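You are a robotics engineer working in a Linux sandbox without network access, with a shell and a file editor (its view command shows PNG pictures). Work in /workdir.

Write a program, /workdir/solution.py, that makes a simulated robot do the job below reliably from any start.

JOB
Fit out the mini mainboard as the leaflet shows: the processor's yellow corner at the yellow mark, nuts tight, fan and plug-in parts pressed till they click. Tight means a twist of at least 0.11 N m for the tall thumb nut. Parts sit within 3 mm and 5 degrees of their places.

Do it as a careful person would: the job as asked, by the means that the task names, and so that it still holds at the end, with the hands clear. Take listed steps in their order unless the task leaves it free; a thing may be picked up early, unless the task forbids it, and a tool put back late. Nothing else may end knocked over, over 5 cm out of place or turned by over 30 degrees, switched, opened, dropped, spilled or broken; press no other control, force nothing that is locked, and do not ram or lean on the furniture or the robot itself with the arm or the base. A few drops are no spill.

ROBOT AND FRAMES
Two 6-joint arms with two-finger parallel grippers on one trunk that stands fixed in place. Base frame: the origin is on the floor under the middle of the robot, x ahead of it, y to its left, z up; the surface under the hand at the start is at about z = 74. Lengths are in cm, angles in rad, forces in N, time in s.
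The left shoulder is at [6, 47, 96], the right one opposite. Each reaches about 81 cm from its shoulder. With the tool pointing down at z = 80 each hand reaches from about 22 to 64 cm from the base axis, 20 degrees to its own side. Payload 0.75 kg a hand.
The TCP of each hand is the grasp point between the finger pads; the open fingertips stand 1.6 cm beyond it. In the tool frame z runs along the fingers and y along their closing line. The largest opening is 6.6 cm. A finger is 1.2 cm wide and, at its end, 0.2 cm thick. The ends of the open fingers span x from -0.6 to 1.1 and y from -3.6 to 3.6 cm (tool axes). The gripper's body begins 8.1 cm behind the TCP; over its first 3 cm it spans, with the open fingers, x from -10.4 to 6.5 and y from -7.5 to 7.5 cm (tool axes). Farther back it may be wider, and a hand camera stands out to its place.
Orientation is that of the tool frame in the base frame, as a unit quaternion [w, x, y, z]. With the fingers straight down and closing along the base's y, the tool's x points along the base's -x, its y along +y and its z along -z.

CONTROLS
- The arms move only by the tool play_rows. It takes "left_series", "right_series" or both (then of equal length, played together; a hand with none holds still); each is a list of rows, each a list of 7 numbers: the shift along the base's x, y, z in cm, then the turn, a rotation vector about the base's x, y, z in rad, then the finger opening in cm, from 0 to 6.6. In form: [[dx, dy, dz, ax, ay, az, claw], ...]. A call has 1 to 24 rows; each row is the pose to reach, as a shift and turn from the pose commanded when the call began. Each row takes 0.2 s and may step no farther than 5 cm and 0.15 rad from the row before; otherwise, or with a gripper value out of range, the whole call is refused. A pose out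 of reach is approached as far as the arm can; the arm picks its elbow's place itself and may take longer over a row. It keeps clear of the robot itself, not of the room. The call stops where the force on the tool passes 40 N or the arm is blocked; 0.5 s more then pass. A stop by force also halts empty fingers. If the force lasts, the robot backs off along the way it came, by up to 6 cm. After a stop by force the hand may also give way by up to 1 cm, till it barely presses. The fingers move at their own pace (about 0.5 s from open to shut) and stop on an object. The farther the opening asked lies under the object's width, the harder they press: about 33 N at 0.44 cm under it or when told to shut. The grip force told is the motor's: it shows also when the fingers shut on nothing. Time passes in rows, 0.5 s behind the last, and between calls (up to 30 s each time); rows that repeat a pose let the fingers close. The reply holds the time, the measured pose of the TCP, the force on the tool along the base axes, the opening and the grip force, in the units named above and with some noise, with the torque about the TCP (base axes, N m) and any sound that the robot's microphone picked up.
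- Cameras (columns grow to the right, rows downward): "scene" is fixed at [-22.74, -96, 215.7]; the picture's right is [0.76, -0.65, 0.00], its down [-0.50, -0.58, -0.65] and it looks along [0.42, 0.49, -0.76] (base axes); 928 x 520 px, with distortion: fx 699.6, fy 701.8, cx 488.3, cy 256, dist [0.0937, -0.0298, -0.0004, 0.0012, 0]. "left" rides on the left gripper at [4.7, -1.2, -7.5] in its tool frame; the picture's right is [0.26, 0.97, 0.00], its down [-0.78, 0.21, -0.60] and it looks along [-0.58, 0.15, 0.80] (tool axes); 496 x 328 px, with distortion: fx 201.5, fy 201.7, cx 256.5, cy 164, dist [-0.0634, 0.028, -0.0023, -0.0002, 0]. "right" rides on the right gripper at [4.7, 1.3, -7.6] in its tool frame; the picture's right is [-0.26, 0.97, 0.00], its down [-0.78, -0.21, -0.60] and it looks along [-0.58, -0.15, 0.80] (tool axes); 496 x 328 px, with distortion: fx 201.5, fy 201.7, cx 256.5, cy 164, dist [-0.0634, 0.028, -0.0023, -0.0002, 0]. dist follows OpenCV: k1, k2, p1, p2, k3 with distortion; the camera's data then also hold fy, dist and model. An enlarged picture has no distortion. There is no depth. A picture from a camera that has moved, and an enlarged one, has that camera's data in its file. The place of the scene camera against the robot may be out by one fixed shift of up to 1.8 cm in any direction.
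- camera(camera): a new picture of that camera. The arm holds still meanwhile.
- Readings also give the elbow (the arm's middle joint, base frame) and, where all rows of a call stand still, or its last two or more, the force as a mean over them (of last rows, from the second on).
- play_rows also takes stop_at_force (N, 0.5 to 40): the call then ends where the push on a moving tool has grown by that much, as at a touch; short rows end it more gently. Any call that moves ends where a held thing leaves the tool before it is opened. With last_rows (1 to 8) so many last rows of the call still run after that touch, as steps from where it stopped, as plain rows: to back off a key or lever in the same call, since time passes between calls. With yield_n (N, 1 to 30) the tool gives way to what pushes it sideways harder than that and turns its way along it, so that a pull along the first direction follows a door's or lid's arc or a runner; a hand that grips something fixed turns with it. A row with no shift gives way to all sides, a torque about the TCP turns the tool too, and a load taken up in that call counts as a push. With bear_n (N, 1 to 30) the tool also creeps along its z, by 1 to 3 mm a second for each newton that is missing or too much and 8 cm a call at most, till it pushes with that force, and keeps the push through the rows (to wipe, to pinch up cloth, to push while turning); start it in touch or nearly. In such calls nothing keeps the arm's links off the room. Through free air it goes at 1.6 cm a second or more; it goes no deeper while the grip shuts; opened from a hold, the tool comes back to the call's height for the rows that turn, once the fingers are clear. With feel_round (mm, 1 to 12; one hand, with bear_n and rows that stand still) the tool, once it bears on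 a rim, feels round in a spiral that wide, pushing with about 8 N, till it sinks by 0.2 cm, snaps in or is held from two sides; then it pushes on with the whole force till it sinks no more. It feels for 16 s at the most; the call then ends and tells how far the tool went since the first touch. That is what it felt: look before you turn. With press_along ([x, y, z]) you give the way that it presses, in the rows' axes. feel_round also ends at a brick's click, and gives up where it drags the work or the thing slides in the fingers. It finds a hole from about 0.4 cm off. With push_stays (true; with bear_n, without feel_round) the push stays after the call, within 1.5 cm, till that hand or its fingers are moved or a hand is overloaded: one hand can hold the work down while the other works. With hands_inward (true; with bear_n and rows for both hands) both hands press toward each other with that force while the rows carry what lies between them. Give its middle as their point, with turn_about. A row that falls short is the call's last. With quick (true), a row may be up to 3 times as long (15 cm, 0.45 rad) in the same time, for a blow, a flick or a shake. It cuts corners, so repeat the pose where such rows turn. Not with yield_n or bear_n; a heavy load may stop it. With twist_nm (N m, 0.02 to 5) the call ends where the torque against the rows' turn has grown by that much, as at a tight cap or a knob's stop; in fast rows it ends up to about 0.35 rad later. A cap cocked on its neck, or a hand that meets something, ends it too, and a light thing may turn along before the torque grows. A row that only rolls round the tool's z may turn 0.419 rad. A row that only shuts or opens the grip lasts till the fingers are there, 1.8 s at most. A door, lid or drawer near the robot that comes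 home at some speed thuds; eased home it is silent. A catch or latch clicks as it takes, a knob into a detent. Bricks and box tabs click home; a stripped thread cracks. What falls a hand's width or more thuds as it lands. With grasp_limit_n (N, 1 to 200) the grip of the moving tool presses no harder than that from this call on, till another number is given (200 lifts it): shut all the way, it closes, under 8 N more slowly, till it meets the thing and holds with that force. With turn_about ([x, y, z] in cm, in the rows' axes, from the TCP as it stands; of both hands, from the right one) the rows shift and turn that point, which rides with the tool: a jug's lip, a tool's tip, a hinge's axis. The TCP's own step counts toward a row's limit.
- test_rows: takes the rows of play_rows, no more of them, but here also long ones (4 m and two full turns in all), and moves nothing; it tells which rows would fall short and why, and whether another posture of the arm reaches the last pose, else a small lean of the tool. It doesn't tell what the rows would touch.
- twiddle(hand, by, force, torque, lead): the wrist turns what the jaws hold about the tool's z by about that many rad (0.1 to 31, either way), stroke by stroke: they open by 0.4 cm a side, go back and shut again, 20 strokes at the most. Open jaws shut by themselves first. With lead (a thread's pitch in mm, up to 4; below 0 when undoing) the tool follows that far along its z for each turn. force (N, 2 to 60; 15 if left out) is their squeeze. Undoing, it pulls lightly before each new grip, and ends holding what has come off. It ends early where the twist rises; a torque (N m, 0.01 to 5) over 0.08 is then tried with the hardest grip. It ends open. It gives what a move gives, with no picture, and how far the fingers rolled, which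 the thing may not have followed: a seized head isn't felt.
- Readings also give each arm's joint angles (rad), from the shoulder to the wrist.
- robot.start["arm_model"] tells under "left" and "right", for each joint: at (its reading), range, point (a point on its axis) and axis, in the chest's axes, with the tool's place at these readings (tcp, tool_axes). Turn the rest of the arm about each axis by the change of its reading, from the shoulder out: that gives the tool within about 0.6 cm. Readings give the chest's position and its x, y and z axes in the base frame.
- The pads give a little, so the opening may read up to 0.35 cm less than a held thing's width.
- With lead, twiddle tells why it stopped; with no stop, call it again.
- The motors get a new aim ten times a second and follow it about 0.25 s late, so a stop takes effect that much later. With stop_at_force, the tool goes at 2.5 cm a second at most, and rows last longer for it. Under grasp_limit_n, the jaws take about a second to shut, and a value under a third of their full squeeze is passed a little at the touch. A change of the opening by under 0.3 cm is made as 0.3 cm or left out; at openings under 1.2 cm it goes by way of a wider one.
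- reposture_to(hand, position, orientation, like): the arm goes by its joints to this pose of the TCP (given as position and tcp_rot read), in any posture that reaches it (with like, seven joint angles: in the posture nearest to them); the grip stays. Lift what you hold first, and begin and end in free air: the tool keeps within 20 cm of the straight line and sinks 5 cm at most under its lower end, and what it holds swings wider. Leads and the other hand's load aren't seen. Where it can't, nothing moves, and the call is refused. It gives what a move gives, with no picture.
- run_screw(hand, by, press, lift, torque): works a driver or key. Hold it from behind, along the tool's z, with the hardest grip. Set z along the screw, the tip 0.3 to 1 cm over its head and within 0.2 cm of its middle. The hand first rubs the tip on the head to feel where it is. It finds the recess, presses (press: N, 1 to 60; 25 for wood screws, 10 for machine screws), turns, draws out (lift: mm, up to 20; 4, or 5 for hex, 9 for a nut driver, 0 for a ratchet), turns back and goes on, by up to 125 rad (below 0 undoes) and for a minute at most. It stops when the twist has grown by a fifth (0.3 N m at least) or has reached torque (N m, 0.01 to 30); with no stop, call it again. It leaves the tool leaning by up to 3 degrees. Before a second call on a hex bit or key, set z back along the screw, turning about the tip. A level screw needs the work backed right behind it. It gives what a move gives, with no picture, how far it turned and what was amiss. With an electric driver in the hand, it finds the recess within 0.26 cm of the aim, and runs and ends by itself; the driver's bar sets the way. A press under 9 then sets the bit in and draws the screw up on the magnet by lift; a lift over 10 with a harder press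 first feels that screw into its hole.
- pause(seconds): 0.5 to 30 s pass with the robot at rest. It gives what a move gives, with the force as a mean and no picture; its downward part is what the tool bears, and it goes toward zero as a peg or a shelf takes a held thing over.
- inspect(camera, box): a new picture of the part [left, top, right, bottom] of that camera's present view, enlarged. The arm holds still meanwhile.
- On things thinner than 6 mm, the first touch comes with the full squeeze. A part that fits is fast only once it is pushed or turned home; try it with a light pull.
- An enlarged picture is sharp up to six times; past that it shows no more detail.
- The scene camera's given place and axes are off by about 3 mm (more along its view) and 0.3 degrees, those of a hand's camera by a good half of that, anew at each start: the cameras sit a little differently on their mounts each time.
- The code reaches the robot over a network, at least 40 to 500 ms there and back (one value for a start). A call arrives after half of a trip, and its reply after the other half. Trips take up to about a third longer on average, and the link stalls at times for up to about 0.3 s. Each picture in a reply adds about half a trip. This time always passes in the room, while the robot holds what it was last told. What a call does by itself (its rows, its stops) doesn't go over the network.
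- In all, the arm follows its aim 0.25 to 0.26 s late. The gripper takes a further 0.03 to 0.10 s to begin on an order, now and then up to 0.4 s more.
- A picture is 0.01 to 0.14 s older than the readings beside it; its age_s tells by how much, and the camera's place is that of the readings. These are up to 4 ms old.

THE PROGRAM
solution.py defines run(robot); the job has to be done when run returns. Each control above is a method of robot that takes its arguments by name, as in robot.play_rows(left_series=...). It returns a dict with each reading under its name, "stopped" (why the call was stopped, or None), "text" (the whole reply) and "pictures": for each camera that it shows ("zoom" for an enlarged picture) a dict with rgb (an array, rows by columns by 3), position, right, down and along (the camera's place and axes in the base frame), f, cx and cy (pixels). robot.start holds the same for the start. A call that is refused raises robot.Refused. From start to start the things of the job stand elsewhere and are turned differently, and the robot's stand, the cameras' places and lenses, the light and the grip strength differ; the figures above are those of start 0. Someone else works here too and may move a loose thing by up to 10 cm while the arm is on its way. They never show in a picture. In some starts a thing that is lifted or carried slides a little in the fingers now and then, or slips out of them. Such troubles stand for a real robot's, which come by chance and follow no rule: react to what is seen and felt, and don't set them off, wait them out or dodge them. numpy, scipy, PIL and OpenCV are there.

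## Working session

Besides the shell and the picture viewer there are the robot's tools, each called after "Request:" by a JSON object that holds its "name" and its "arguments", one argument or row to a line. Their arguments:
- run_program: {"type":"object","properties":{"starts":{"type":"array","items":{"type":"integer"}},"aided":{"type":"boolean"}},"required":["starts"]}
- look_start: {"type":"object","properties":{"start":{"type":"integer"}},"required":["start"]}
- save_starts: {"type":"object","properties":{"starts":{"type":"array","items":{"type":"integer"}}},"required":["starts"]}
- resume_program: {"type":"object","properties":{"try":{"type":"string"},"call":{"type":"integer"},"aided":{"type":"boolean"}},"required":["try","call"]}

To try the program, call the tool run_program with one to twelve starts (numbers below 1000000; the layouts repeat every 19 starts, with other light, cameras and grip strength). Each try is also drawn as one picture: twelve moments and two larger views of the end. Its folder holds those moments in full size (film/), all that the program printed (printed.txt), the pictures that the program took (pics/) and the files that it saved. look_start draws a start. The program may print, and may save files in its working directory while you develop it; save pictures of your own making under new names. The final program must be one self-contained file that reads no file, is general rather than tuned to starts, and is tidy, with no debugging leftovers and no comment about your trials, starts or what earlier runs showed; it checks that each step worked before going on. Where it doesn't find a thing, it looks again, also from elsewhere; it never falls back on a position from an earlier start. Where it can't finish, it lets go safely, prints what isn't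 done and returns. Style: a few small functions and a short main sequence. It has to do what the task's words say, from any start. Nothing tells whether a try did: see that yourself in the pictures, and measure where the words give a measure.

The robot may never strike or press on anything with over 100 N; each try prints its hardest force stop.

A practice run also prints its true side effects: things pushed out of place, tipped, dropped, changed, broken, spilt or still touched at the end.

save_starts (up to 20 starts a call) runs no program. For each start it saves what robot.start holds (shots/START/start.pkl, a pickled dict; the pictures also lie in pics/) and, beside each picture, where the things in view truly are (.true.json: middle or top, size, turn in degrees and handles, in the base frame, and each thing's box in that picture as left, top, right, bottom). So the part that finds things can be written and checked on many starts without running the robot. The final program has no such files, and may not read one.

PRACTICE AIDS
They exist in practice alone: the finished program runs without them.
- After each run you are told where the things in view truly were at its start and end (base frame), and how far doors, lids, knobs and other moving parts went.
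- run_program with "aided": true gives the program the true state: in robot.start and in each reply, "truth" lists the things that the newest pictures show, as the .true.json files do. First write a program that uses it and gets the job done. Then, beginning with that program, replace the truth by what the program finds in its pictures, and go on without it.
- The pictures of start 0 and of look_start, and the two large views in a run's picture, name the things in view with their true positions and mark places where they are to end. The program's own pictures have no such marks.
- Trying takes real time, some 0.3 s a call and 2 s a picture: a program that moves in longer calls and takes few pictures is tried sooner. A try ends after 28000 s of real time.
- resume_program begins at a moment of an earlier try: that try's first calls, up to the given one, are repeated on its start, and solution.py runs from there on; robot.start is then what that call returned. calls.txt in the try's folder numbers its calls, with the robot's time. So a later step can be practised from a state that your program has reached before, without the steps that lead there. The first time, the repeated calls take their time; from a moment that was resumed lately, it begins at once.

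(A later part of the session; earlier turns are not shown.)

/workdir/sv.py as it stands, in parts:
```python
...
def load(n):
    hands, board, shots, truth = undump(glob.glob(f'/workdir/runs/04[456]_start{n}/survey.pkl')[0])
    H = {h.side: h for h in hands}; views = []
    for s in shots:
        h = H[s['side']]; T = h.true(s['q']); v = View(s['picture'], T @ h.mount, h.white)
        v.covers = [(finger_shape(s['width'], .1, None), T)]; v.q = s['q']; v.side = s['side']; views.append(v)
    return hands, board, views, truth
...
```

```bash
cd /workdir && python3 - <<'E'
import pickle
s=pickle.load(open('shots/0/start.pkl','rb'))
for side in ('left','right'): print([ (j['range']) for j in s['arm_model'][side]['joints']] if isinstance(s['arm_model'][side],dict) and 'joints' in s['arm_model'][side] else s['arm_model'][side])
E
sed -i 's/for k in ("rgb"//' e23.py
```

```text
{'at': [1.05034, 0.25185, 0.0, 1.20829, 0.00244, 1.70431, 1.04615], 'range': [[-3.05433, 3.05433], [-1.81514, 1.22173], [0.0, 0.0], [0.03491, 3.10669], [-3.05433, 3.05433], [-1.8326, 2.19911], [-3.05433, 3.05433]], 'point': [[6.0, 47.0, -4.8], [6.0, 47.0, 0.0], [6.0, 47.0, 0.0], [12.58, 35.51, 27.57], [22.47, 18.26, 29.78], [27.41, 9.64, 30.89], [27.27, 9.84, 20.41]], 'axis': [[0.0, 0.0, -1.0], [0.8676, 0.4972, 0.0], [0.0, 0.0, 0.0], [0.8676, 0.4972, 0.0], [-0.4942, 0.8623, -0.1105], [0.8678, 0.497, -0.0024], [0.0134, -0.0186, 0.9997]], 'slides': [False, False, False, False, False, False, False], 'tcp': [27.15, 10.01, 10.92], 'tool_axes': [[-0.9999, 0.0037, 0.0126], [0.0039, 0.9998, 0.0186], [-0.0126, 0.0186, -0.9997]]}
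{'at': [0.73147, 0.22113, 0.0, 1.42908, 0.0007, 1.51163, 0.72658], 'range': [[-3.05433, 3.05433], [-1.81514, 1.22173], [0.0, 0.0], [0.03491, 3.10669], [-3.05433, 3.05433], [-1.8326, 2.19911], [-3.05433, 3.05433]], 'point': [[6.0, -47.0, -4.81], [6.0, -47.0, 0.0], [6.0, -47.0, 0.0], [15.22, -38.73, 27.96], [30.06, -25.41, 26.38], [37.47, -18.75, 25.58], [37.31, -18.88, 15.11]], 'axis': [[0.0, 0.0, 1.0], [-0.668, 0.7442, 0.0], [0.0, 0.0, 0.0], [-0.668, 0.7442, 0.0], [0.7418, 0.6659, -0.0793], [-0.6679, 0.7442, 0.0008], [-0.0155, -0.0129, -0.9998]], 'slides': [False, False, False, False, False, False, False], 'tcp': [37.17, -19.01, 5.61], 'tool_axes': [[-0.9999, -0.004, 0.0148], [-0.0042, 0.9999, -0.0128], [-0.0147, -0.0129, -0.9998]]}
```

Request:
{"name": "run_program", "arguments": {
  "starts": [38,39,40,42,44,46,47,48,49,50,52,55],
  "aided": true
}}

```text
start 38: the program ran to its end; ended at 70 s after 100 calls; force stops 0; side effects: none; picture: runs/047_start38/film.png
truly, at the start (base frame, cm): green mainboard middle [45.4, -2.4, 76.0], turned -87.0 degrees; processor middle [36.8, 12.5, 75.7], turned -75.0 degrees; low cooler middle [48.9, 21.4, 75.5], turned 1.0 degrees; orange spacer middle [52.4, 13.2, 74.6], turned 4.0 degrees; orange spacer middle [44.5, 14.1, 74.6], turned 160.0 degrees; orange spacer middle [50.1, 31.2, 74.6], turned -96.0 degrees; orange spacer middle [52.1, 34.7, 74.6], turned -126.0 degrees; tall thumb nut middle [58.9, -12.7, 75.0], turned -123.0 degrees; tall thumb nut middle [50.6, -18.8, 75.0], turned -22.0 degrees; tall thumb nut middle [54.3, -30.2, 75.3], turned -173.0 degrees; tall thumb nut middle [70.2, -39.2, 75.0], turned 154.0 degrees; red memory module middle [40.1, -20.3, 76.2], turned -93.0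 degrees; red memory module middle [39.9, -24.5, 76.2], turned -93.0 degrees; small fan middle [36.5, 24.2, 74.6], turned -43.0 degrees; blue drive middle [39.4, -35.0, 74.6], turned -149.0 degrees; gold heat sink middle [50.4, -35.0, 74.8], turned -109.0 degrees
truly, at the end (base frame, cm): green mainboard middle [45.4, -2.4, 76.0], turned -87.0 degrees; processor middle [36.8, 12.5, 75.7], turned -75.0 degrees; low cooler middle [48.9, 21.4, 75.5], turned 1.0 degrees; orange spacer middle [52.4, 13.2, 74.6], turned 4.0 degrees; orange spacer middle [44.5, 14.1, 74.6], turned 160.0 degrees; orange spacer middle [52.1, 34.7, 74.6], turned -126.0 degrees; tall thumb nut middle [58.9, -12.7, 75.0], turned -123.0 degrees; tall thumb nut middle [50.6, -18.8, 75.0], turned -22.0 degrees; tall thumb nut middle [54.3, -30.2, 75.3], turned -173.0 degrees; tall thumb nut middle [70.2, -39.2, 75.0], turned 154.0 degrees; red memory module middle [40.1, -20.3, 76.2], turned -93.0 degrees; red memory module middle [39.9, -24.5, 76.2], turned -93.0 degrees; small fan middle [36.5, 24.2, 74.6], turned -43.0 degrees; blue drive middle [39.4, -35.0, 74.6], turned -149.0 degrees; gold heat sink middle [50.4, -35.0, 74.8], turned -109.0 degrees; purple radio module middle [54.9, -42.6, 74.7], turned 101.0 degrees

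start 39: the program ran to its end; ended at 83 s after 100 calls; force stops 0; side effects: none; picture: runs/047_start39/film.png
truly, at the start (base frame, cm): green mainboard middle [42.7, 7.2, 76.0], turned 1.0 degrees; processor middle [42.9, 22.3, 75.7], turned -107.0 degrees; low cooler middle [48.1, 32.6, 75.5], turned 84.0 degrees; orange spacer middle [30.2, 26.0, 74.6], turned 93.0 degrees; orange spacer middle [60.4, 39.0, 74.6], turned -14.0 degrees; orange spacer middle [30.1, 33.5, 74.6], turned -79.0 degrees; orange spacer middle [29.4, 21.7, 74.6], turned 93.0 degrees; tall thumb nut middle [46.4, -8.4, 75.0], turned 53.0 degrees; tall thumb nut middle [50.0, -16.5, 75.8], turned -71.0 degrees; tall thumb nut middle [57.6, -20.1, 75.0], turned 8.0 degrees; tall thumb nut middle [62.9, -26.3, 75.0], turned 103.0 degrees; red memory module middle [35.7, -5.9, 76.2], turned -101.0 degrees; red memory module middle [34.9, -10.0, 76.2], turned -101.0 degrees; small fan middle [36.1, 32.1, 74.6], turned -101.0 degrees; blue drive middle [42.3, -20.2, 74.6], turned -128.0 degrees; gold heat sink middle [32.9, -21.8, 74.8], turned -123.0 degrees
truly, at the end (base frame, cm): green mainboard middle [42.7, 7.2, 76.0], turned 1.0 degrees; processor middle [42.9, 22.3, 75.7], turned -107.0 degrees; low cooler middle [48.1, 32.6, 75.5], turned 84.0 degrees; orange spacer middle [30.2, 26.0, 74.6], turned 93.0 degrees; orange spacer middle [60.4, 39.0, 74.6], turned -14.0 degrees; orange spacer middle [30.1, 33.5, 74.6], turned -79.0 degrees; orange spacer middle [29.4, 21.7, 74.6], turned 93.0 degrees; tall thumb nut middle [46.4, -8.4, 75.0], turned 53.0 degrees; tall thumb nut middle [50.0, -16.5, 75.8], turned -71.0 degrees; tall thumb nut middle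 [57.6, -20.1, 75.0], turned 8.0 degrees; tall thumb nut middle [62.9, -26.3, 75.0], turned 103.0 degrees; red memory module middle [35.7, -5.9, 76.2], turned -101.0 degrees; red memory module middle [34.9, -10.0, 76.2], turned -101.0 degrees; small fan middle [36.1, 32.1, 74.6], turned -101.0 degrees; blue drive middle [42.3, -20.2, 74.6], turned -128.0 degrees; gold heat sink middle [32.9, -21.8, 74.8], turned -123.0 degrees

start 40: the program ran to its end; ended at 82 s after 100 calls; force stops 0; side effects: none; picture: runs/047_start40/film.png
truly, at the start (base frame, cm): green mainboard middle [52.6, 6.0, 76.0], turned -93.0 degrees; processor middle [43.0, 26.4, 75.7], turned -65.0 degrees; low cooler middle [53.2, 22.2, 75.5], turned -86.0 degrees; orange spacer middle [44.6, 32.3, 74.6], turned 66.0 degrees; orange spacer middle [66.5, 36.1, 74.6], turned 152.0 degrees; orange spacer middle [42.9, 41.9, 74.6], turned 2.0 degrees; orange spacer middle [40.1, 5.7, 74.6], turned -154.0 degrees; tall thumb nut middle [59.2, -7.9, 75.3], turned 165.0 degrees; tall thumb nut middle [61.2, -12.1, 76.4], turned -90.0 degrees; tall thumb nut middle [55.4, -16.9, 75.0], turned 53.0 degrees; tall thumb nut middle [56.9, -32.7, 75.0], turned 44.0 degrees; red memory module middle [47.7, -6.9, 76.2], turned -90.0 degrees; red memory module middle [47.7, -11.1, 76.2], turned -90.0 degrees; small fan middle [52.0, 34.0, 74.6], turned 107.0 degrees; blue drive middle [46.3, -23.6, 74.6], turned -2.0 degrees; gold heat sink middle [43.8, 19.8, 74.8], turned 152.0 degrees
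truly, at the end (base frame, cm): green mainboard middle [52.6, 6.0, 76.0], turned -93.0 degrees; processor middle [43.0, 26.4, 75.7], turned -65.0 degrees; low cooler middle [53.2, 22.2, 75.5], turned -86.0 degrees; orange spacer middle [44.6, 32.3, 74.6], turned 66.0 degrees; orange spacer middle [66.5, 36.1, 74.6], turned 152.0 degrees; orange spacer middle [42.9, 41.9, 74.6], turned 2.0 degrees; orange spacer middle [40.1, 5.7, 74.6], turned -154.0 degrees; tall thumb nut middle [59.2, -7.9, 75.3], turned 165.0 degrees; tall thumb nut middle [61.2, -12.1, 76.4], turned -90.0 degrees; tall thumb nut middle [55.4, -16.9, 75.0], turned 53.0 degrees; tall thumb nut middle [56.9, -32.7, 75.0], turned 44.0 degrees; red memory module middle [47.7, -6.9, 76.2], turned -90.0 degrees; red memory module middle [47.7, -11.1, 76.2], turned -90.0 degrees; small fan middle [52.0, 34.0, 74.6], turned 107.0 degrees; blue drive middle [46.3, -23.6, 74.6], turned -2.0 degrees; gold heat sink middle [43.8, 19.8, 74.8], turned 152.0 degrees

start 42: the program ran to its end; ended at 83 s after 100 calls; force stops 0; side effects: none; picture: runs/047_start42/film.png
truly, at the start (base frame, cm): green mainboard middle [40.8, 2.9, 76.0], turned -92.0 degrees; processor middle [30.9, 19.0, 75.7], turned -93.0 degrees; low cooler middle [46.3, 20.5, 75.5], turned -86.0 degrees; orange spacer middle [46.1, 35.8, 74.6], turned -87.0 degrees; orange spacer middle [36.5, 41.0, 74.6], turned -29.0 degrees; orange spacer middle [60.5, 30.0, 74.6], turned 125.0 degrees; orange spacer middle [38.3, 16.4, 74.6], turned -101.0 degrees; tall thumb nut middle [46.2, -10.0, 75.0], turned -21.0 degrees; tall thumb nut middle [49.3, -15.5, 75.3], turned 130.0 degrees; tall thumb nut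 middle [68.8, -22.3, 75.0], turned -33.0 degrees; tall thumb nut middle [50.5, -32.6, 75.0], turned 174.0 degrees; red memory module middle [35.7, -9.7, 76.2], turned -92.0 degrees; red memory module middle [35.6, -13.9, 76.2], turned -92.0 degrees; small fan middle [37.3, 34.9, 74.6], turned -148.0 degrees; blue drive middle [33.8, -25.5, 74.6], turned -75.0 degrees; gold heat sink middle [28.1, -21.5, 74.8], turned -44.0 degrees
truly, at the end (base frame, cm): green mainboard middle [40.8, 2.9, 76.0], turned -92.0 degrees; processor middle [30.9, 19.0, 75.7], turned -93.0 degrees; low cooler middle [46.3, 20.5, 75.5], turned -86.0 degrees; orange spacer middle [46.1, 35.8, 74.6], turned -87.0 degrees; orange spacer middle [36.5, 41.0, 74.6], turned -29.0 degrees; orange spacer middle [60.5, 30.0, 74.6], turned 125.0 degrees; orange spacer middle [38.3, 16.4, 74.6], turned -101.0 degrees; tall thumb nut middle [46.2, -10.0, 75.0], turned -21.0 degrees; tall thumb nut middle [49.3, -15.5, 75.3], turned 130.0 degrees; tall thumb nut middle [68.8, -22.3, 75.0], turned -33.0 degrees; tall thumb nut middle [50.5, -32.6, 75.0], turned 174.0 degrees; red memory module middle [35.7, -9.7, 76.2], turned -92.0 degrees; red memory module middle [35.6, -13.9, 76.2], turned -92.0 degrees; small fan middle [37.3, 34.9, 74.6], turned -148.0 degrees; blue drive middle [33.8, -25.5, 74.6], turned -75.0 degrees; gold heat sink middle [28.1, -21.5, 74.8], turned -44.0 degrees

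start 44: the program ran to its end; ended at 81 s after 100 calls; force stops 0; side effects: none; picture: runs/047_start44/film.png
truly, at the start (base frame, cm): green mainboard middle [42.4, 6.0, 76.0], turned -94.0 degrees; processor middle [30.6, 26.1, 75.7], turned -111.0 degrees; low cooler middle [43.1, 27.9, 75.5], turned -80.0 degrees; orange spacer middle [31.9, 33.0, 74.6], turned -101.0 degrees; orange spacer middle [51.4, 45.7, 74.6], turned 52.0 degrees; orange spacer middle [29.3, 16.6, 74.6], turned 94.0 degrees; orange spacer middle [33.6, 36.7, 74.6], turned 11.0 degrees; tall thumb nut middle [47.5, -7.8, 75.0], turned -124.0 degrees; tall thumb nut middle [46.1, -14.7, 75.0], turned 95.0 degrees; tall thumb nut middle [45.4, -23.0, 75.0], turned 167.0 degrees; tall thumb nut middle [40.1, -34.5, 75.0], turned -163.0 degrees; red memory module middle [37.7, -6.9, 76.2], turned -90.0 degrees; red memory module middle [37.7, -11.1, 76.2], turned -90.0 degrees; small fan middle [32.4, 42.1, 74.6], turned 11.0 degrees; blue drive middle [35.5, -24.7, 74.6], turned -107.0 degrees; gold heat sink middle [30.6, -17.4, 74.8], turned 171.0 degrees
truly, at the end (base frame, cm): green mainboard middle [42.4, 6.0, 76.0], turned -94.0 degrees; processor middle [30.6, 26.1, 75.7], turned -111.0 degrees; low cooler middle [43.1, 27.9, 75.5], turned -80.0 degrees; orange spacer middle [31.9, 33.0, 74.6], turned -101.0 degrees; orange spacer middle [51.4, 45.7, 74.6], turned 52.0 degrees; orange spacer middle [29.3, 16.6, 74.6], turned 94.0 degrees; orange spacer middle [33.6, 36.7, 74.6], turned 11.0 degrees; tall thumb nut middle [47.5, -7.8, 75.0], turned -124.0 degrees; tall thumb nut middle [46.1, -14.7, 75.0], turned 95.0 degrees; tall thumb nut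 middle [45.4, -23.0, 75.0], turned 167.0 degrees; tall thumb nut middle [40.1, -34.5, 75.0], turned -163.0 degrees; red memory module middle [37.7, -6.9, 76.2], turned -90.0 degrees; red memory module middle [37.7, -11.1, 76.2], turned -90.0 degrees; small fan middle [32.4, 42.1, 74.6], turned 11.0 degrees; blue drive middle [35.5, -24.7, 74.6], turned -107.0 degrees; gold heat sink middle [30.6, -17.4, 74.8], turned 171.0 degrees

start 46: the program ran to its end; ended at 76 s after 100 calls; force stops 0; side effects: none; picture: runs/047_start46/film.png
truly, at the start (base frame, cm): green mainboard middle [46.0, 1.0, 76.0], turned -90.0 degrees; processor middle [36.3, 15.3, 75.7], turned -81.0 degrees; low cooler middle [39.1, 39.2, 75.5], turned 22.0 degrees; orange spacer middle [33.4, 1.2, 74.6], turned -109.0 degrees; orange spacer middle [52.7, 15.9, 74.6], turned 119.0 degrees; orange spacer middle [49.3, 16.3, 74.6], turned -116.0 degrees; orange spacer middle [64.3, 32.6, 74.6], turned -122.0 degrees; tall thumb nut middle [52.5, -16.3, 75.0], turned -114.0 degrees; tall thumb nut middle [54.9, -26.8, 75.8], turned -20.0 degrees; tall thumb nut middle [41.4, -23.5, 75.0], turned 141.0 degrees; tall thumb nut middle [63.1, -36.1, 75.0], turned -178.0 degrees; red memory module middle [42.7, -11.9, 76.2], turned -90.0 degrees; red memory module middle [42.7, -16.1, 76.2], turned -90.0 degrees; small fan middle [39.6, 24.8, 74.6], turned 80.0 degrees; blue drive middle [69.6, -25.2, 74.6], turned -123.0 degrees; gold heat sink middle [36.2, -20.8, 74.8], turned 23.0 degrees
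truly, at the end (base frame, cm): green mainboard middle [46.0, 1.0, 76.0], turned -90.0 degrees; processor middle [36.3, 15.3, 75.7], turned -81.0 degrees; low cooler middle [39.1, 39.2, 75.5], turned 22.0 degrees; orange spacer middle [33.4, 1.2, 74.6], turned -109.0 degrees; orange spacer middle [52.7, 15.9, 74.6], turned 119.0 degrees; orange spacer middle [49.3, 16.3, 74.6], turned -116.0 degrees; orange spacer middle [64.3, 32.6, 74.6], turned -122.0 degrees; tall thumb nut middle [52.5, -16.3, 75.0], turned -114.0 degrees; tall thumb nut middle [54.9, -26.8, 75.8], turned -20.0 degrees; tall thumb nut middle [41.4, -23.5, 75.0], turned 141.0 degrees; tall thumb nut middle [63.1, -36.1, 75.0], turned -178.0 degrees; red memory module middle [42.7, -11.9, 76.2], turned -90.0 degrees; red memory module middle [42.7, -16.1, 76.2], turned -90.0 degrees; small fan middle [39.6, 24.8, 74.6], turned 80.0 degrees; blue drive middle [69.6, -25.2, 74.6], turned -123.0 degrees; gold heat sink middle [36.2, -20.8, 74.8], turned 23.0 degrees

start 47: the program ran to its end; ended at 102 s after 100 calls; force stops 0; side effects: none; picture: runs/047_start47/film.png
truly, at the start (base frame, cm): green mainboard middle [47.7, 3.3, 76.0], turned -91.0 degrees; processor middle [36.4, 17.0, 75.7], turned -91.0 degrees; low cooler middle [47.5, 21.5, 75.5], turned -93.0 degrees; orange spacer middle [33.7, 27.1, 74.6], turned -10.0 degrees; orange spacer middle [43.8, 30.2, 74.6], turned 173.0 degrees; orange spacer middle [37.5, 41.1, 74.6], turned 44.0 degrees; orange spacer middle [57.4, 16.0, 74.6], turned -144.0 degrees; tall thumb nut middle [50.1, -11.0, 75.0], turned -54.0 degrees; tall thumb nut middle [56.6, -19.7, 76.4], turned -93.0 degrees; tall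 thumb nut middle [53.5, -23.8, 75.2], turned 152.0 degrees; tall thumb nut middle [64.5, -28.9, 75.0], turned 133.0 degrees; red memory module middle [39.3, -15.1, 76.2], turned -92.0 degrees; red memory module middle [39.2, -19.3, 76.2], turned -92.0 degrees; small fan middle [53.7, 32.8, 74.6], turned -49.0 degrees; blue drive middle [43.3, -30.1, 74.6], turned -107.0 degrees; gold heat sink middle [34.1, 3.1, 74.8], turned 43.0 degrees
truly, at the end (base frame, cm): green mainboard middle [47.7, 3.3, 76.0], turned -91.0 degrees; processor middle [36.4, 17.0, 75.7], turned -91.0 degrees; low cooler middle [47.5, 21.5, 75.5], turned -93.0 degrees; orange spacer middle [33.7, 27.1, 74.6], turned -10.0 degrees; orange spacer middle [43.8, 30.2, 74.6], turned 173.0 degrees; orange spacer middle [37.5, 41.1, 74.6], turned 44.0 degrees; orange spacer middle [57.4, 16.0, 74.6], turned -144.0 degrees; tall thumb nut middle [50.1, -11.0, 75.0], turned -54.0 degrees; tall thumb nut middle [56.6, -19.7, 76.4], turned -93.0 degrees; tall thumb nut middle [53.5, -23.8, 75.2], turned 152.0 degrees; tall thumb nut middle [64.5, -28.9, 75.0], turned 133.0 degrees; red memory module middle [39.3, -15.1, 76.2], turned -92.0 degrees; red memory module middle [39.2, -19.3, 76.2], turned -92.0 degrees; small fan middle [53.7, 32.8, 74.6], turned -49.0 degrees; blue drive middle [43.3, -30.1, 74.6], turned -107.0 degrees; gold heat sink middle [34.1, 3.1, 74.8], turned 43.0 degrees

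start 48: the program ran to its end; ended at 96 s after 100 calls; force stops 0; side effects: none; picture: runs/047_start48/film.png
truly, at the start (base frame, cm): green mainboard middle [35.3, -11.1, 76.0], turned -94.0 degrees; processor middle [28.3, 3.4, 75.7], turned -86.0 degrees; low cooler middle [39.0, 7.1, 75.5], turned -88.0 degrees; orange spacer middle [35.7, 25.6, 74.6], turned 31.0 degrees; orange spacer middle [22.5, -12.3, 74.6], turned -71.0 degrees; orange spacer middle [47.7, -0.9, 74.6], turned -2.0 degrees; orange spacer middle [39.0, 19.3, 74.6], turned 49.0 degrees; tall thumb nut middle [44.9, -23.2, 74.9], turned 101.0 degrees; tall thumb nut middle [43.2, -30.4, 75.2], turned -150.0 degrees; tall thumb nut middle [47.2, -38.4, 75.8], turned 178.0 degrees; tall thumb nut middle [43.8, -46.1, 75.0], turned -27.0 degrees; red memory module middle [33.6, -27.0, 76.2], turned -91.0 degrees; red memory module middle [33.5, -31.2, 76.2], turned -91.0 degrees; small fan middle [27.2, 23.5, 74.6], turned 82.0 degrees; blue drive middle [26.0, -45.5, 74.6], turned 11.0 degrees; gold heat sink middle [37.9, -49.8, 74.8], turned 39.0 degrees
truly, at the end (base frame, cm): green mainboard middle [35.3, -11.1, 76.0], turned -94.0 degrees; processor middle [28.3, 3.4, 75.7], turned -86.0 degrees; low cooler middle [39.0, 7.1, 75.5], turned -88.0 degrees; orange spacer middle [35.7, 25.6, 74.6], turned 31.0 degrees; orange spacer middle [22.5, -12.3, 74.6], turned -71.0 degrees; orange spacer middle [47.7, -0.9, 74.6], turned -2.0 degrees; orange spacer middle [39.0, 19.3, 74.6], turned 49.0 degrees; tall thumb nut middle [44.9, -23.2, 74.9], turned 101.0 degrees; tall thumb nut middle [43.2, -30.4, 75.2], turned -150.0 degrees; tall thumb nut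 middle [47.2, -38.4, 75.8], turned 178.0 degrees; tall thumb nut middle [43.8, -46.1, 75.0], turned -27.0 degrees; red memory module middle [33.6, -27.0, 76.2], turned -91.0 degrees; red memory module middle [33.5, -31.2, 76.2], turned -91.0 degrees; small fan middle [27.2, 23.5, 74.6], turned 82.0 degrees; blue drive middle [26.0, -45.5, 74.6], turned 11.0 degrees; gold heat sink middle [37.9, -49.8, 74.8], turned 39.0 degrees

start 49: the program ran to its end; ended at 96 s after 100 calls; force stops 0; side effects: none; picture: runs/047_start49/film.png
truly, at the start (base frame, cm): green mainboard middle [43.3, -4.1, 76.0], turned -88.0 degrees; processor middle [30.3, 13.4, 75.7], turned -78.0 degrees; low cooler middle [45.7, 16.1, 75.5], turned -108.0 degrees; orange spacer middle [27.4, 1.3, 74.6], turned -24.0 degrees; orange spacer middle [37.7, 15.6, 74.6], turned 75.0 degrees; orange spacer middle [48.7, 31.3, 74.6], turned -68.0 degrees; orange spacer middle [57.7, 23.4, 74.6], turned 157.0 degrees; tall thumb nut middle [51.2, -17.3, 76.4], turned -90.0 degrees; tall thumb nut middle [50.3, -23.2, 75.8], turned 83.0 degrees; tall thumb nut middle [56.0, -31.5, 75.0], turned -29.0 degrees; tall thumb nut middle [45.8, -33.0, 75.0], turned -158.0 degrees; red memory module middle [38.0, -18.8, 76.2], turned -101.0 degrees; red memory module middle [37.2, -22.9, 76.2], turned -101.0 degrees; small fan middle [34.3, 36.8, 74.6], turned -151.0 degrees; blue drive middle [39.3, -35.0, 74.6], turned -112.0 degrees; gold heat sink middle [63.3, -29.2, 74.8], turned 141.0 degrees
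truly, at the end (base frame, cm): green mainboard middle [43.3, -4.1, 76.0], turned -88.0 degrees; processor middle [30.3, 13.4, 75.7], turned -78.0 degrees; low cooler middle [45.7, 16.1, 75.5], turned -108.0 degrees; orange spacer middle [27.4, 1.3, 74.6], turned -24.0 degrees; orange spacer middle [37.7, 15.6, 74.6], turned 75.0 degrees; orange spacer middle [48.7, 31.3, 74.6], turned -68.0 degrees; orange spacer middle [57.7, 23.4, 74.6], turned 157.0 degrees; tall thumb nut middle [51.2, -17.3, 76.4], turned -90.0 degrees; tall thumb nut middle [50.3, -23.2, 75.8], turned 83.0 degrees; tall thumb nut middle [56.0, -31.5, 75.0], turned -29.0 degrees; tall thumb nut middle [45.8, -33.0, 75.0], turned -158.0 degrees; red memory module middle [38.0, -18.8, 76.2], turned -101.0 degrees; red memory module middle [37.2, -22.9, 76.2], turned -101.0 degrees; small fan middle [34.3, 36.8, 74.6], turned -151.0 degrees; blue drive middle [39.3, -35.0, 74.6], turned -112.0 degrees; gold heat sink middle [63.3, -29.2, 74.8], turned 141.0 degrees

start 50: the program ran to its end; ended at 73 s after 100 calls; force stops 0; side effects: none; picture: runs/047_start50/film.png
truly, at the start (base frame, cm): green mainboard middle [44.7, -11.4, 76.0], turned -89.0 degrees; processor middle [42.3, 4.2, 75.7], turned -67.0 degrees; low cooler middle [60.7, 20.1, 75.5], turned -145.0 degrees; orange spacer middle [48.9, 6.6, 74.6], turned 31.0 degrees; orange spacer middle [46.7, 29.6, 74.6], turned 133.0 degrees; orange spacer middle [43.5, 19.2, 74.6], turned -32.0 degrees; orange spacer middle [50.7, 19.1, 74.6], turned 108.0 degrees; tall thumb nut middle [54.9, -27.8, 75.8], turned 36.0 degrees; tall thumb nut middle [56.2, -32.1, 76.4], turned -90.0 degrees; tall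 thumb nut middle [48.6, -35.1, 75.0], turned 161.0 degrees; tall thumb nut middle [42.8, -44.8, 75.0], turned -77.0 degrees; red memory module middle [43.2, -27.9, 76.2], turned -93.0 degrees; red memory module middle [43.0, -32.1, 76.2], turned -93.0 degrees; small fan middle [44.3, 12.5, 74.6], turned -127.0 degrees; blue drive middle [66.3, -41.6, 74.6], turned -10.0 degrees; gold heat sink middle [42.4, -37.8, 74.8], turned 135.0 degrees
truly, at the end (base frame, cm): green mainboard middle [44.7, -11.4, 76.0], turned -89.0 degrees; processor middle [42.3, 4.2, 75.7], turned -67.0 degrees; low cooler middle [60.7, 20.1, 75.5], turned -145.0 degrees; orange spacer middle [48.9, 6.6, 74.6], turned 31.0 degrees; orange spacer middle [46.7, 29.6, 74.6], turned 133.0 degrees; orange spacer middle [43.5, 19.2, 74.6], turned -32.0 degrees; orange spacer middle [50.7, 19.1, 74.6], turned 108.0 degrees; tall thumb nut middle [54.9, -27.8, 75.8], turned 36.0 degrees; tall thumb nut middle [56.2, -32.1, 76.4], turned -90.0 degrees; tall thumb nut middle [48.6, -35.1, 75.0], turned 161.0 degrees; tall thumb nut middle [42.8, -44.8, 75.0], turned -77.0 degrees; red memory module middle [43.2, -27.9, 76.2], turned -93.0 degrees; red memory module middle [43.0, -32.1, 76.2], turned -93.0 degrees; small fan middle [44.3, 12.5, 74.6], turned -127.0 degrees; blue drive middle [66.3, -41.6, 74.6], turned -10.0 degrees; gold heat sink middle [42.4, -37.8, 74.8], turned 135.0 degrees

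start 52: the program ran to its end; ended at 72 s after 100 calls; force stops 0; side effects: none; picture: runs/047_start52/film.png
truly, at the start (base frame, cm): green mainboard middle [43.0, 0.4, 76.0], turned -94.0 degrees; processor middle [35.4, 16.7, 75.7], turned -56.0 degrees; low cooler middle [54.8, 27.8, 75.5], turned -172.0 degrees; orange spacer middle [41.7, 30.2, 74.6], turned -99.0 degrees; orange spacer middle [30.4, 32.3, 74.6], turned -32.0 degrees; orange spacer middle [39.4, 41.4, 74.6], turned 88.0 degrees; orange spacer middle [47.2, 35.8, 74.6], turned 62.0 degrees; tall thumb nut middle [43.6, -9.8, 74.9], turned 118.0 degrees; tall thumb nut middle [45.4, -22.7, 75.0], turned 46.0 degrees; tall thumb nut middle [50.3, -24.6, 76.4], turned -89.0 degrees; tall thumb nut middle [44.8, -30.5, 75.0], turned 109.0 degrees; red memory module middle [34.1, -16.9, 76.2], turned -74.0 degrees; red memory module middle [35.3, -21.0, 76.2], turned -74.0 degrees; small fan middle [44.3, 22.0, 74.6], turned 45.0 degrees; blue drive middle [67.3, -28.7, 74.6], turned 83.0 degrees; gold heat sink middle [37.8, -33.4, 74.8], turned 105.0 degrees
truly, at the end (base frame, cm): green mainboard middle [43.0, 0.4, 76.0], turned -94.0 degrees; processor middle [35.4, 16.7, 75.7], turned -56.0 degrees; low cooler middle [54.8, 27.8, 75.5], turned -172.0 degrees; orange spacer middle [41.7, 30.2, 74.6], turned -99.0 degrees; orange spacer middle [30.4, 32.3, 74.6], turned -32.0 degrees; orange spacer middle [39.4, 41.4, 74.6], turned 88.0 degrees; orange spacer middle [47.2, 35.8, 74.6], turned 62.0 degrees; tall thumb nut middle [43.6, -9.8, 74.9], turned 118.0 degrees; tall thumb nut middle [45.4, -22.7, 75.0], turned 46.0 degrees; tall thumb nut middle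 [50.3, -24.6, 76.4], turned -89.0 degrees; tall thumb nut middle [44.8, -30.5, 75.0], turned 109.0 degrees; red memory module middle [34.1, -16.9, 76.2], turned -74.0 degrees; red memory module middle [35.3, -21.0, 76.2], turned -74.0 degrees; small fan middle [44.3, 22.0, 74.6], turned 45.0 degrees; blue drive middle [67.3, -28.7, 74.6], turned 83.0 degrees; gold heat sink middle [37.8, -33.4, 74.8], turned 105.0 degrees

start 55: the program ran to its end; ended at 78 s after 100 calls; force stops 0; side effects: none; picture: runs/047_start55/film.png
truly, at the start (base frame, cm): green mainboard middle [42.0, 7.2, 76.0], turned -92.0 degrees; processor middle [34.2, 26.3, 75.7], turned -84.0 degrees; low cooler middle [44.8, 25.7, 75.5], turned -143.0 degrees; orange spacer middle [34.2, 42.4, 74.6], turned -151.0 degrees; orange spacer middle [33.3, 31.6, 74.6], turned 134.0 degrees; orange spacer middle [57.3, 41.8, 74.6], turned -72.0 degrees; orange spacer middle [30.3, 20.5, 74.6], turned 30.0 degrees; tall thumb nut middle [47.3, -5.8, 75.0], turned 89.0 degrees; tall thumb nut middle [51.2, -8.6, 75.7], turned -123.0 degrees; tall thumb nut middle [51.1, -13.7, 75.7], turned -126.0 degrees; tall thumb nut middle [51.2, -21.7, 76.4], turned -90.0 degrees; red memory module middle [37.6, -6.1, 76.2], turned -82.0 degrees; red memory module middle [38.2, -10.3, 76.2], turned -82.0 degrees; small fan middle [46.7, 49.7, 74.6], turned -53.0 degrees; blue drive middle [36.9, -27.8, 74.6], turned 54.0 degrees; gold heat sink middle [35.8, -17.8, 74.8], turned -23.0 degrees
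truly, at the end (base frame, cm): green mainboard middle [42.0, 7.2, 76.0], turned -92.0 degrees; processor middle [34.2, 26.3, 75.7], turned -84.0 degrees; low cooler middle [44.8, 25.7, 75.5], turned -143.0 degrees; orange spacer middle [34.2, 42.4, 74.6], turned -151.0 degrees; orange spacer middle [33.3, 31.6, 74.6], turned 134.0 degrees; orange spacer middle [57.3, 41.8, 74.6], turned -72.0 degrees; orange spacer middle [30.3, 20.5, 74.6], turned 30.0 degrees; tall thumb nut middle [47.3, -5.8, 75.0], turned 89.0 degrees; tall thumb nut middle [51.2, -8.6, 75.7], turned -123.0 degrees; tall thumb nut middle [51.1, -13.7, 75.7], turned -126.0 degrees; tall thumb nut middle [51.2, -21.7, 76.4], turned -90.0 degrees; red memory module middle [37.6, -6.1, 76.2], turned -82.0 degrees; red memory module middle [38.2, -10.3, 76.2], turned -82.0 degrees; small fan middle [46.7, 49.7, 74.6], turned -53.0 degrees; blue drive middle [36.9, -27.8, 74.6], turned 54.0 degrees; gold heat sink middle [35.8, -17.8, 74.8], turned -23.0 degrees
```

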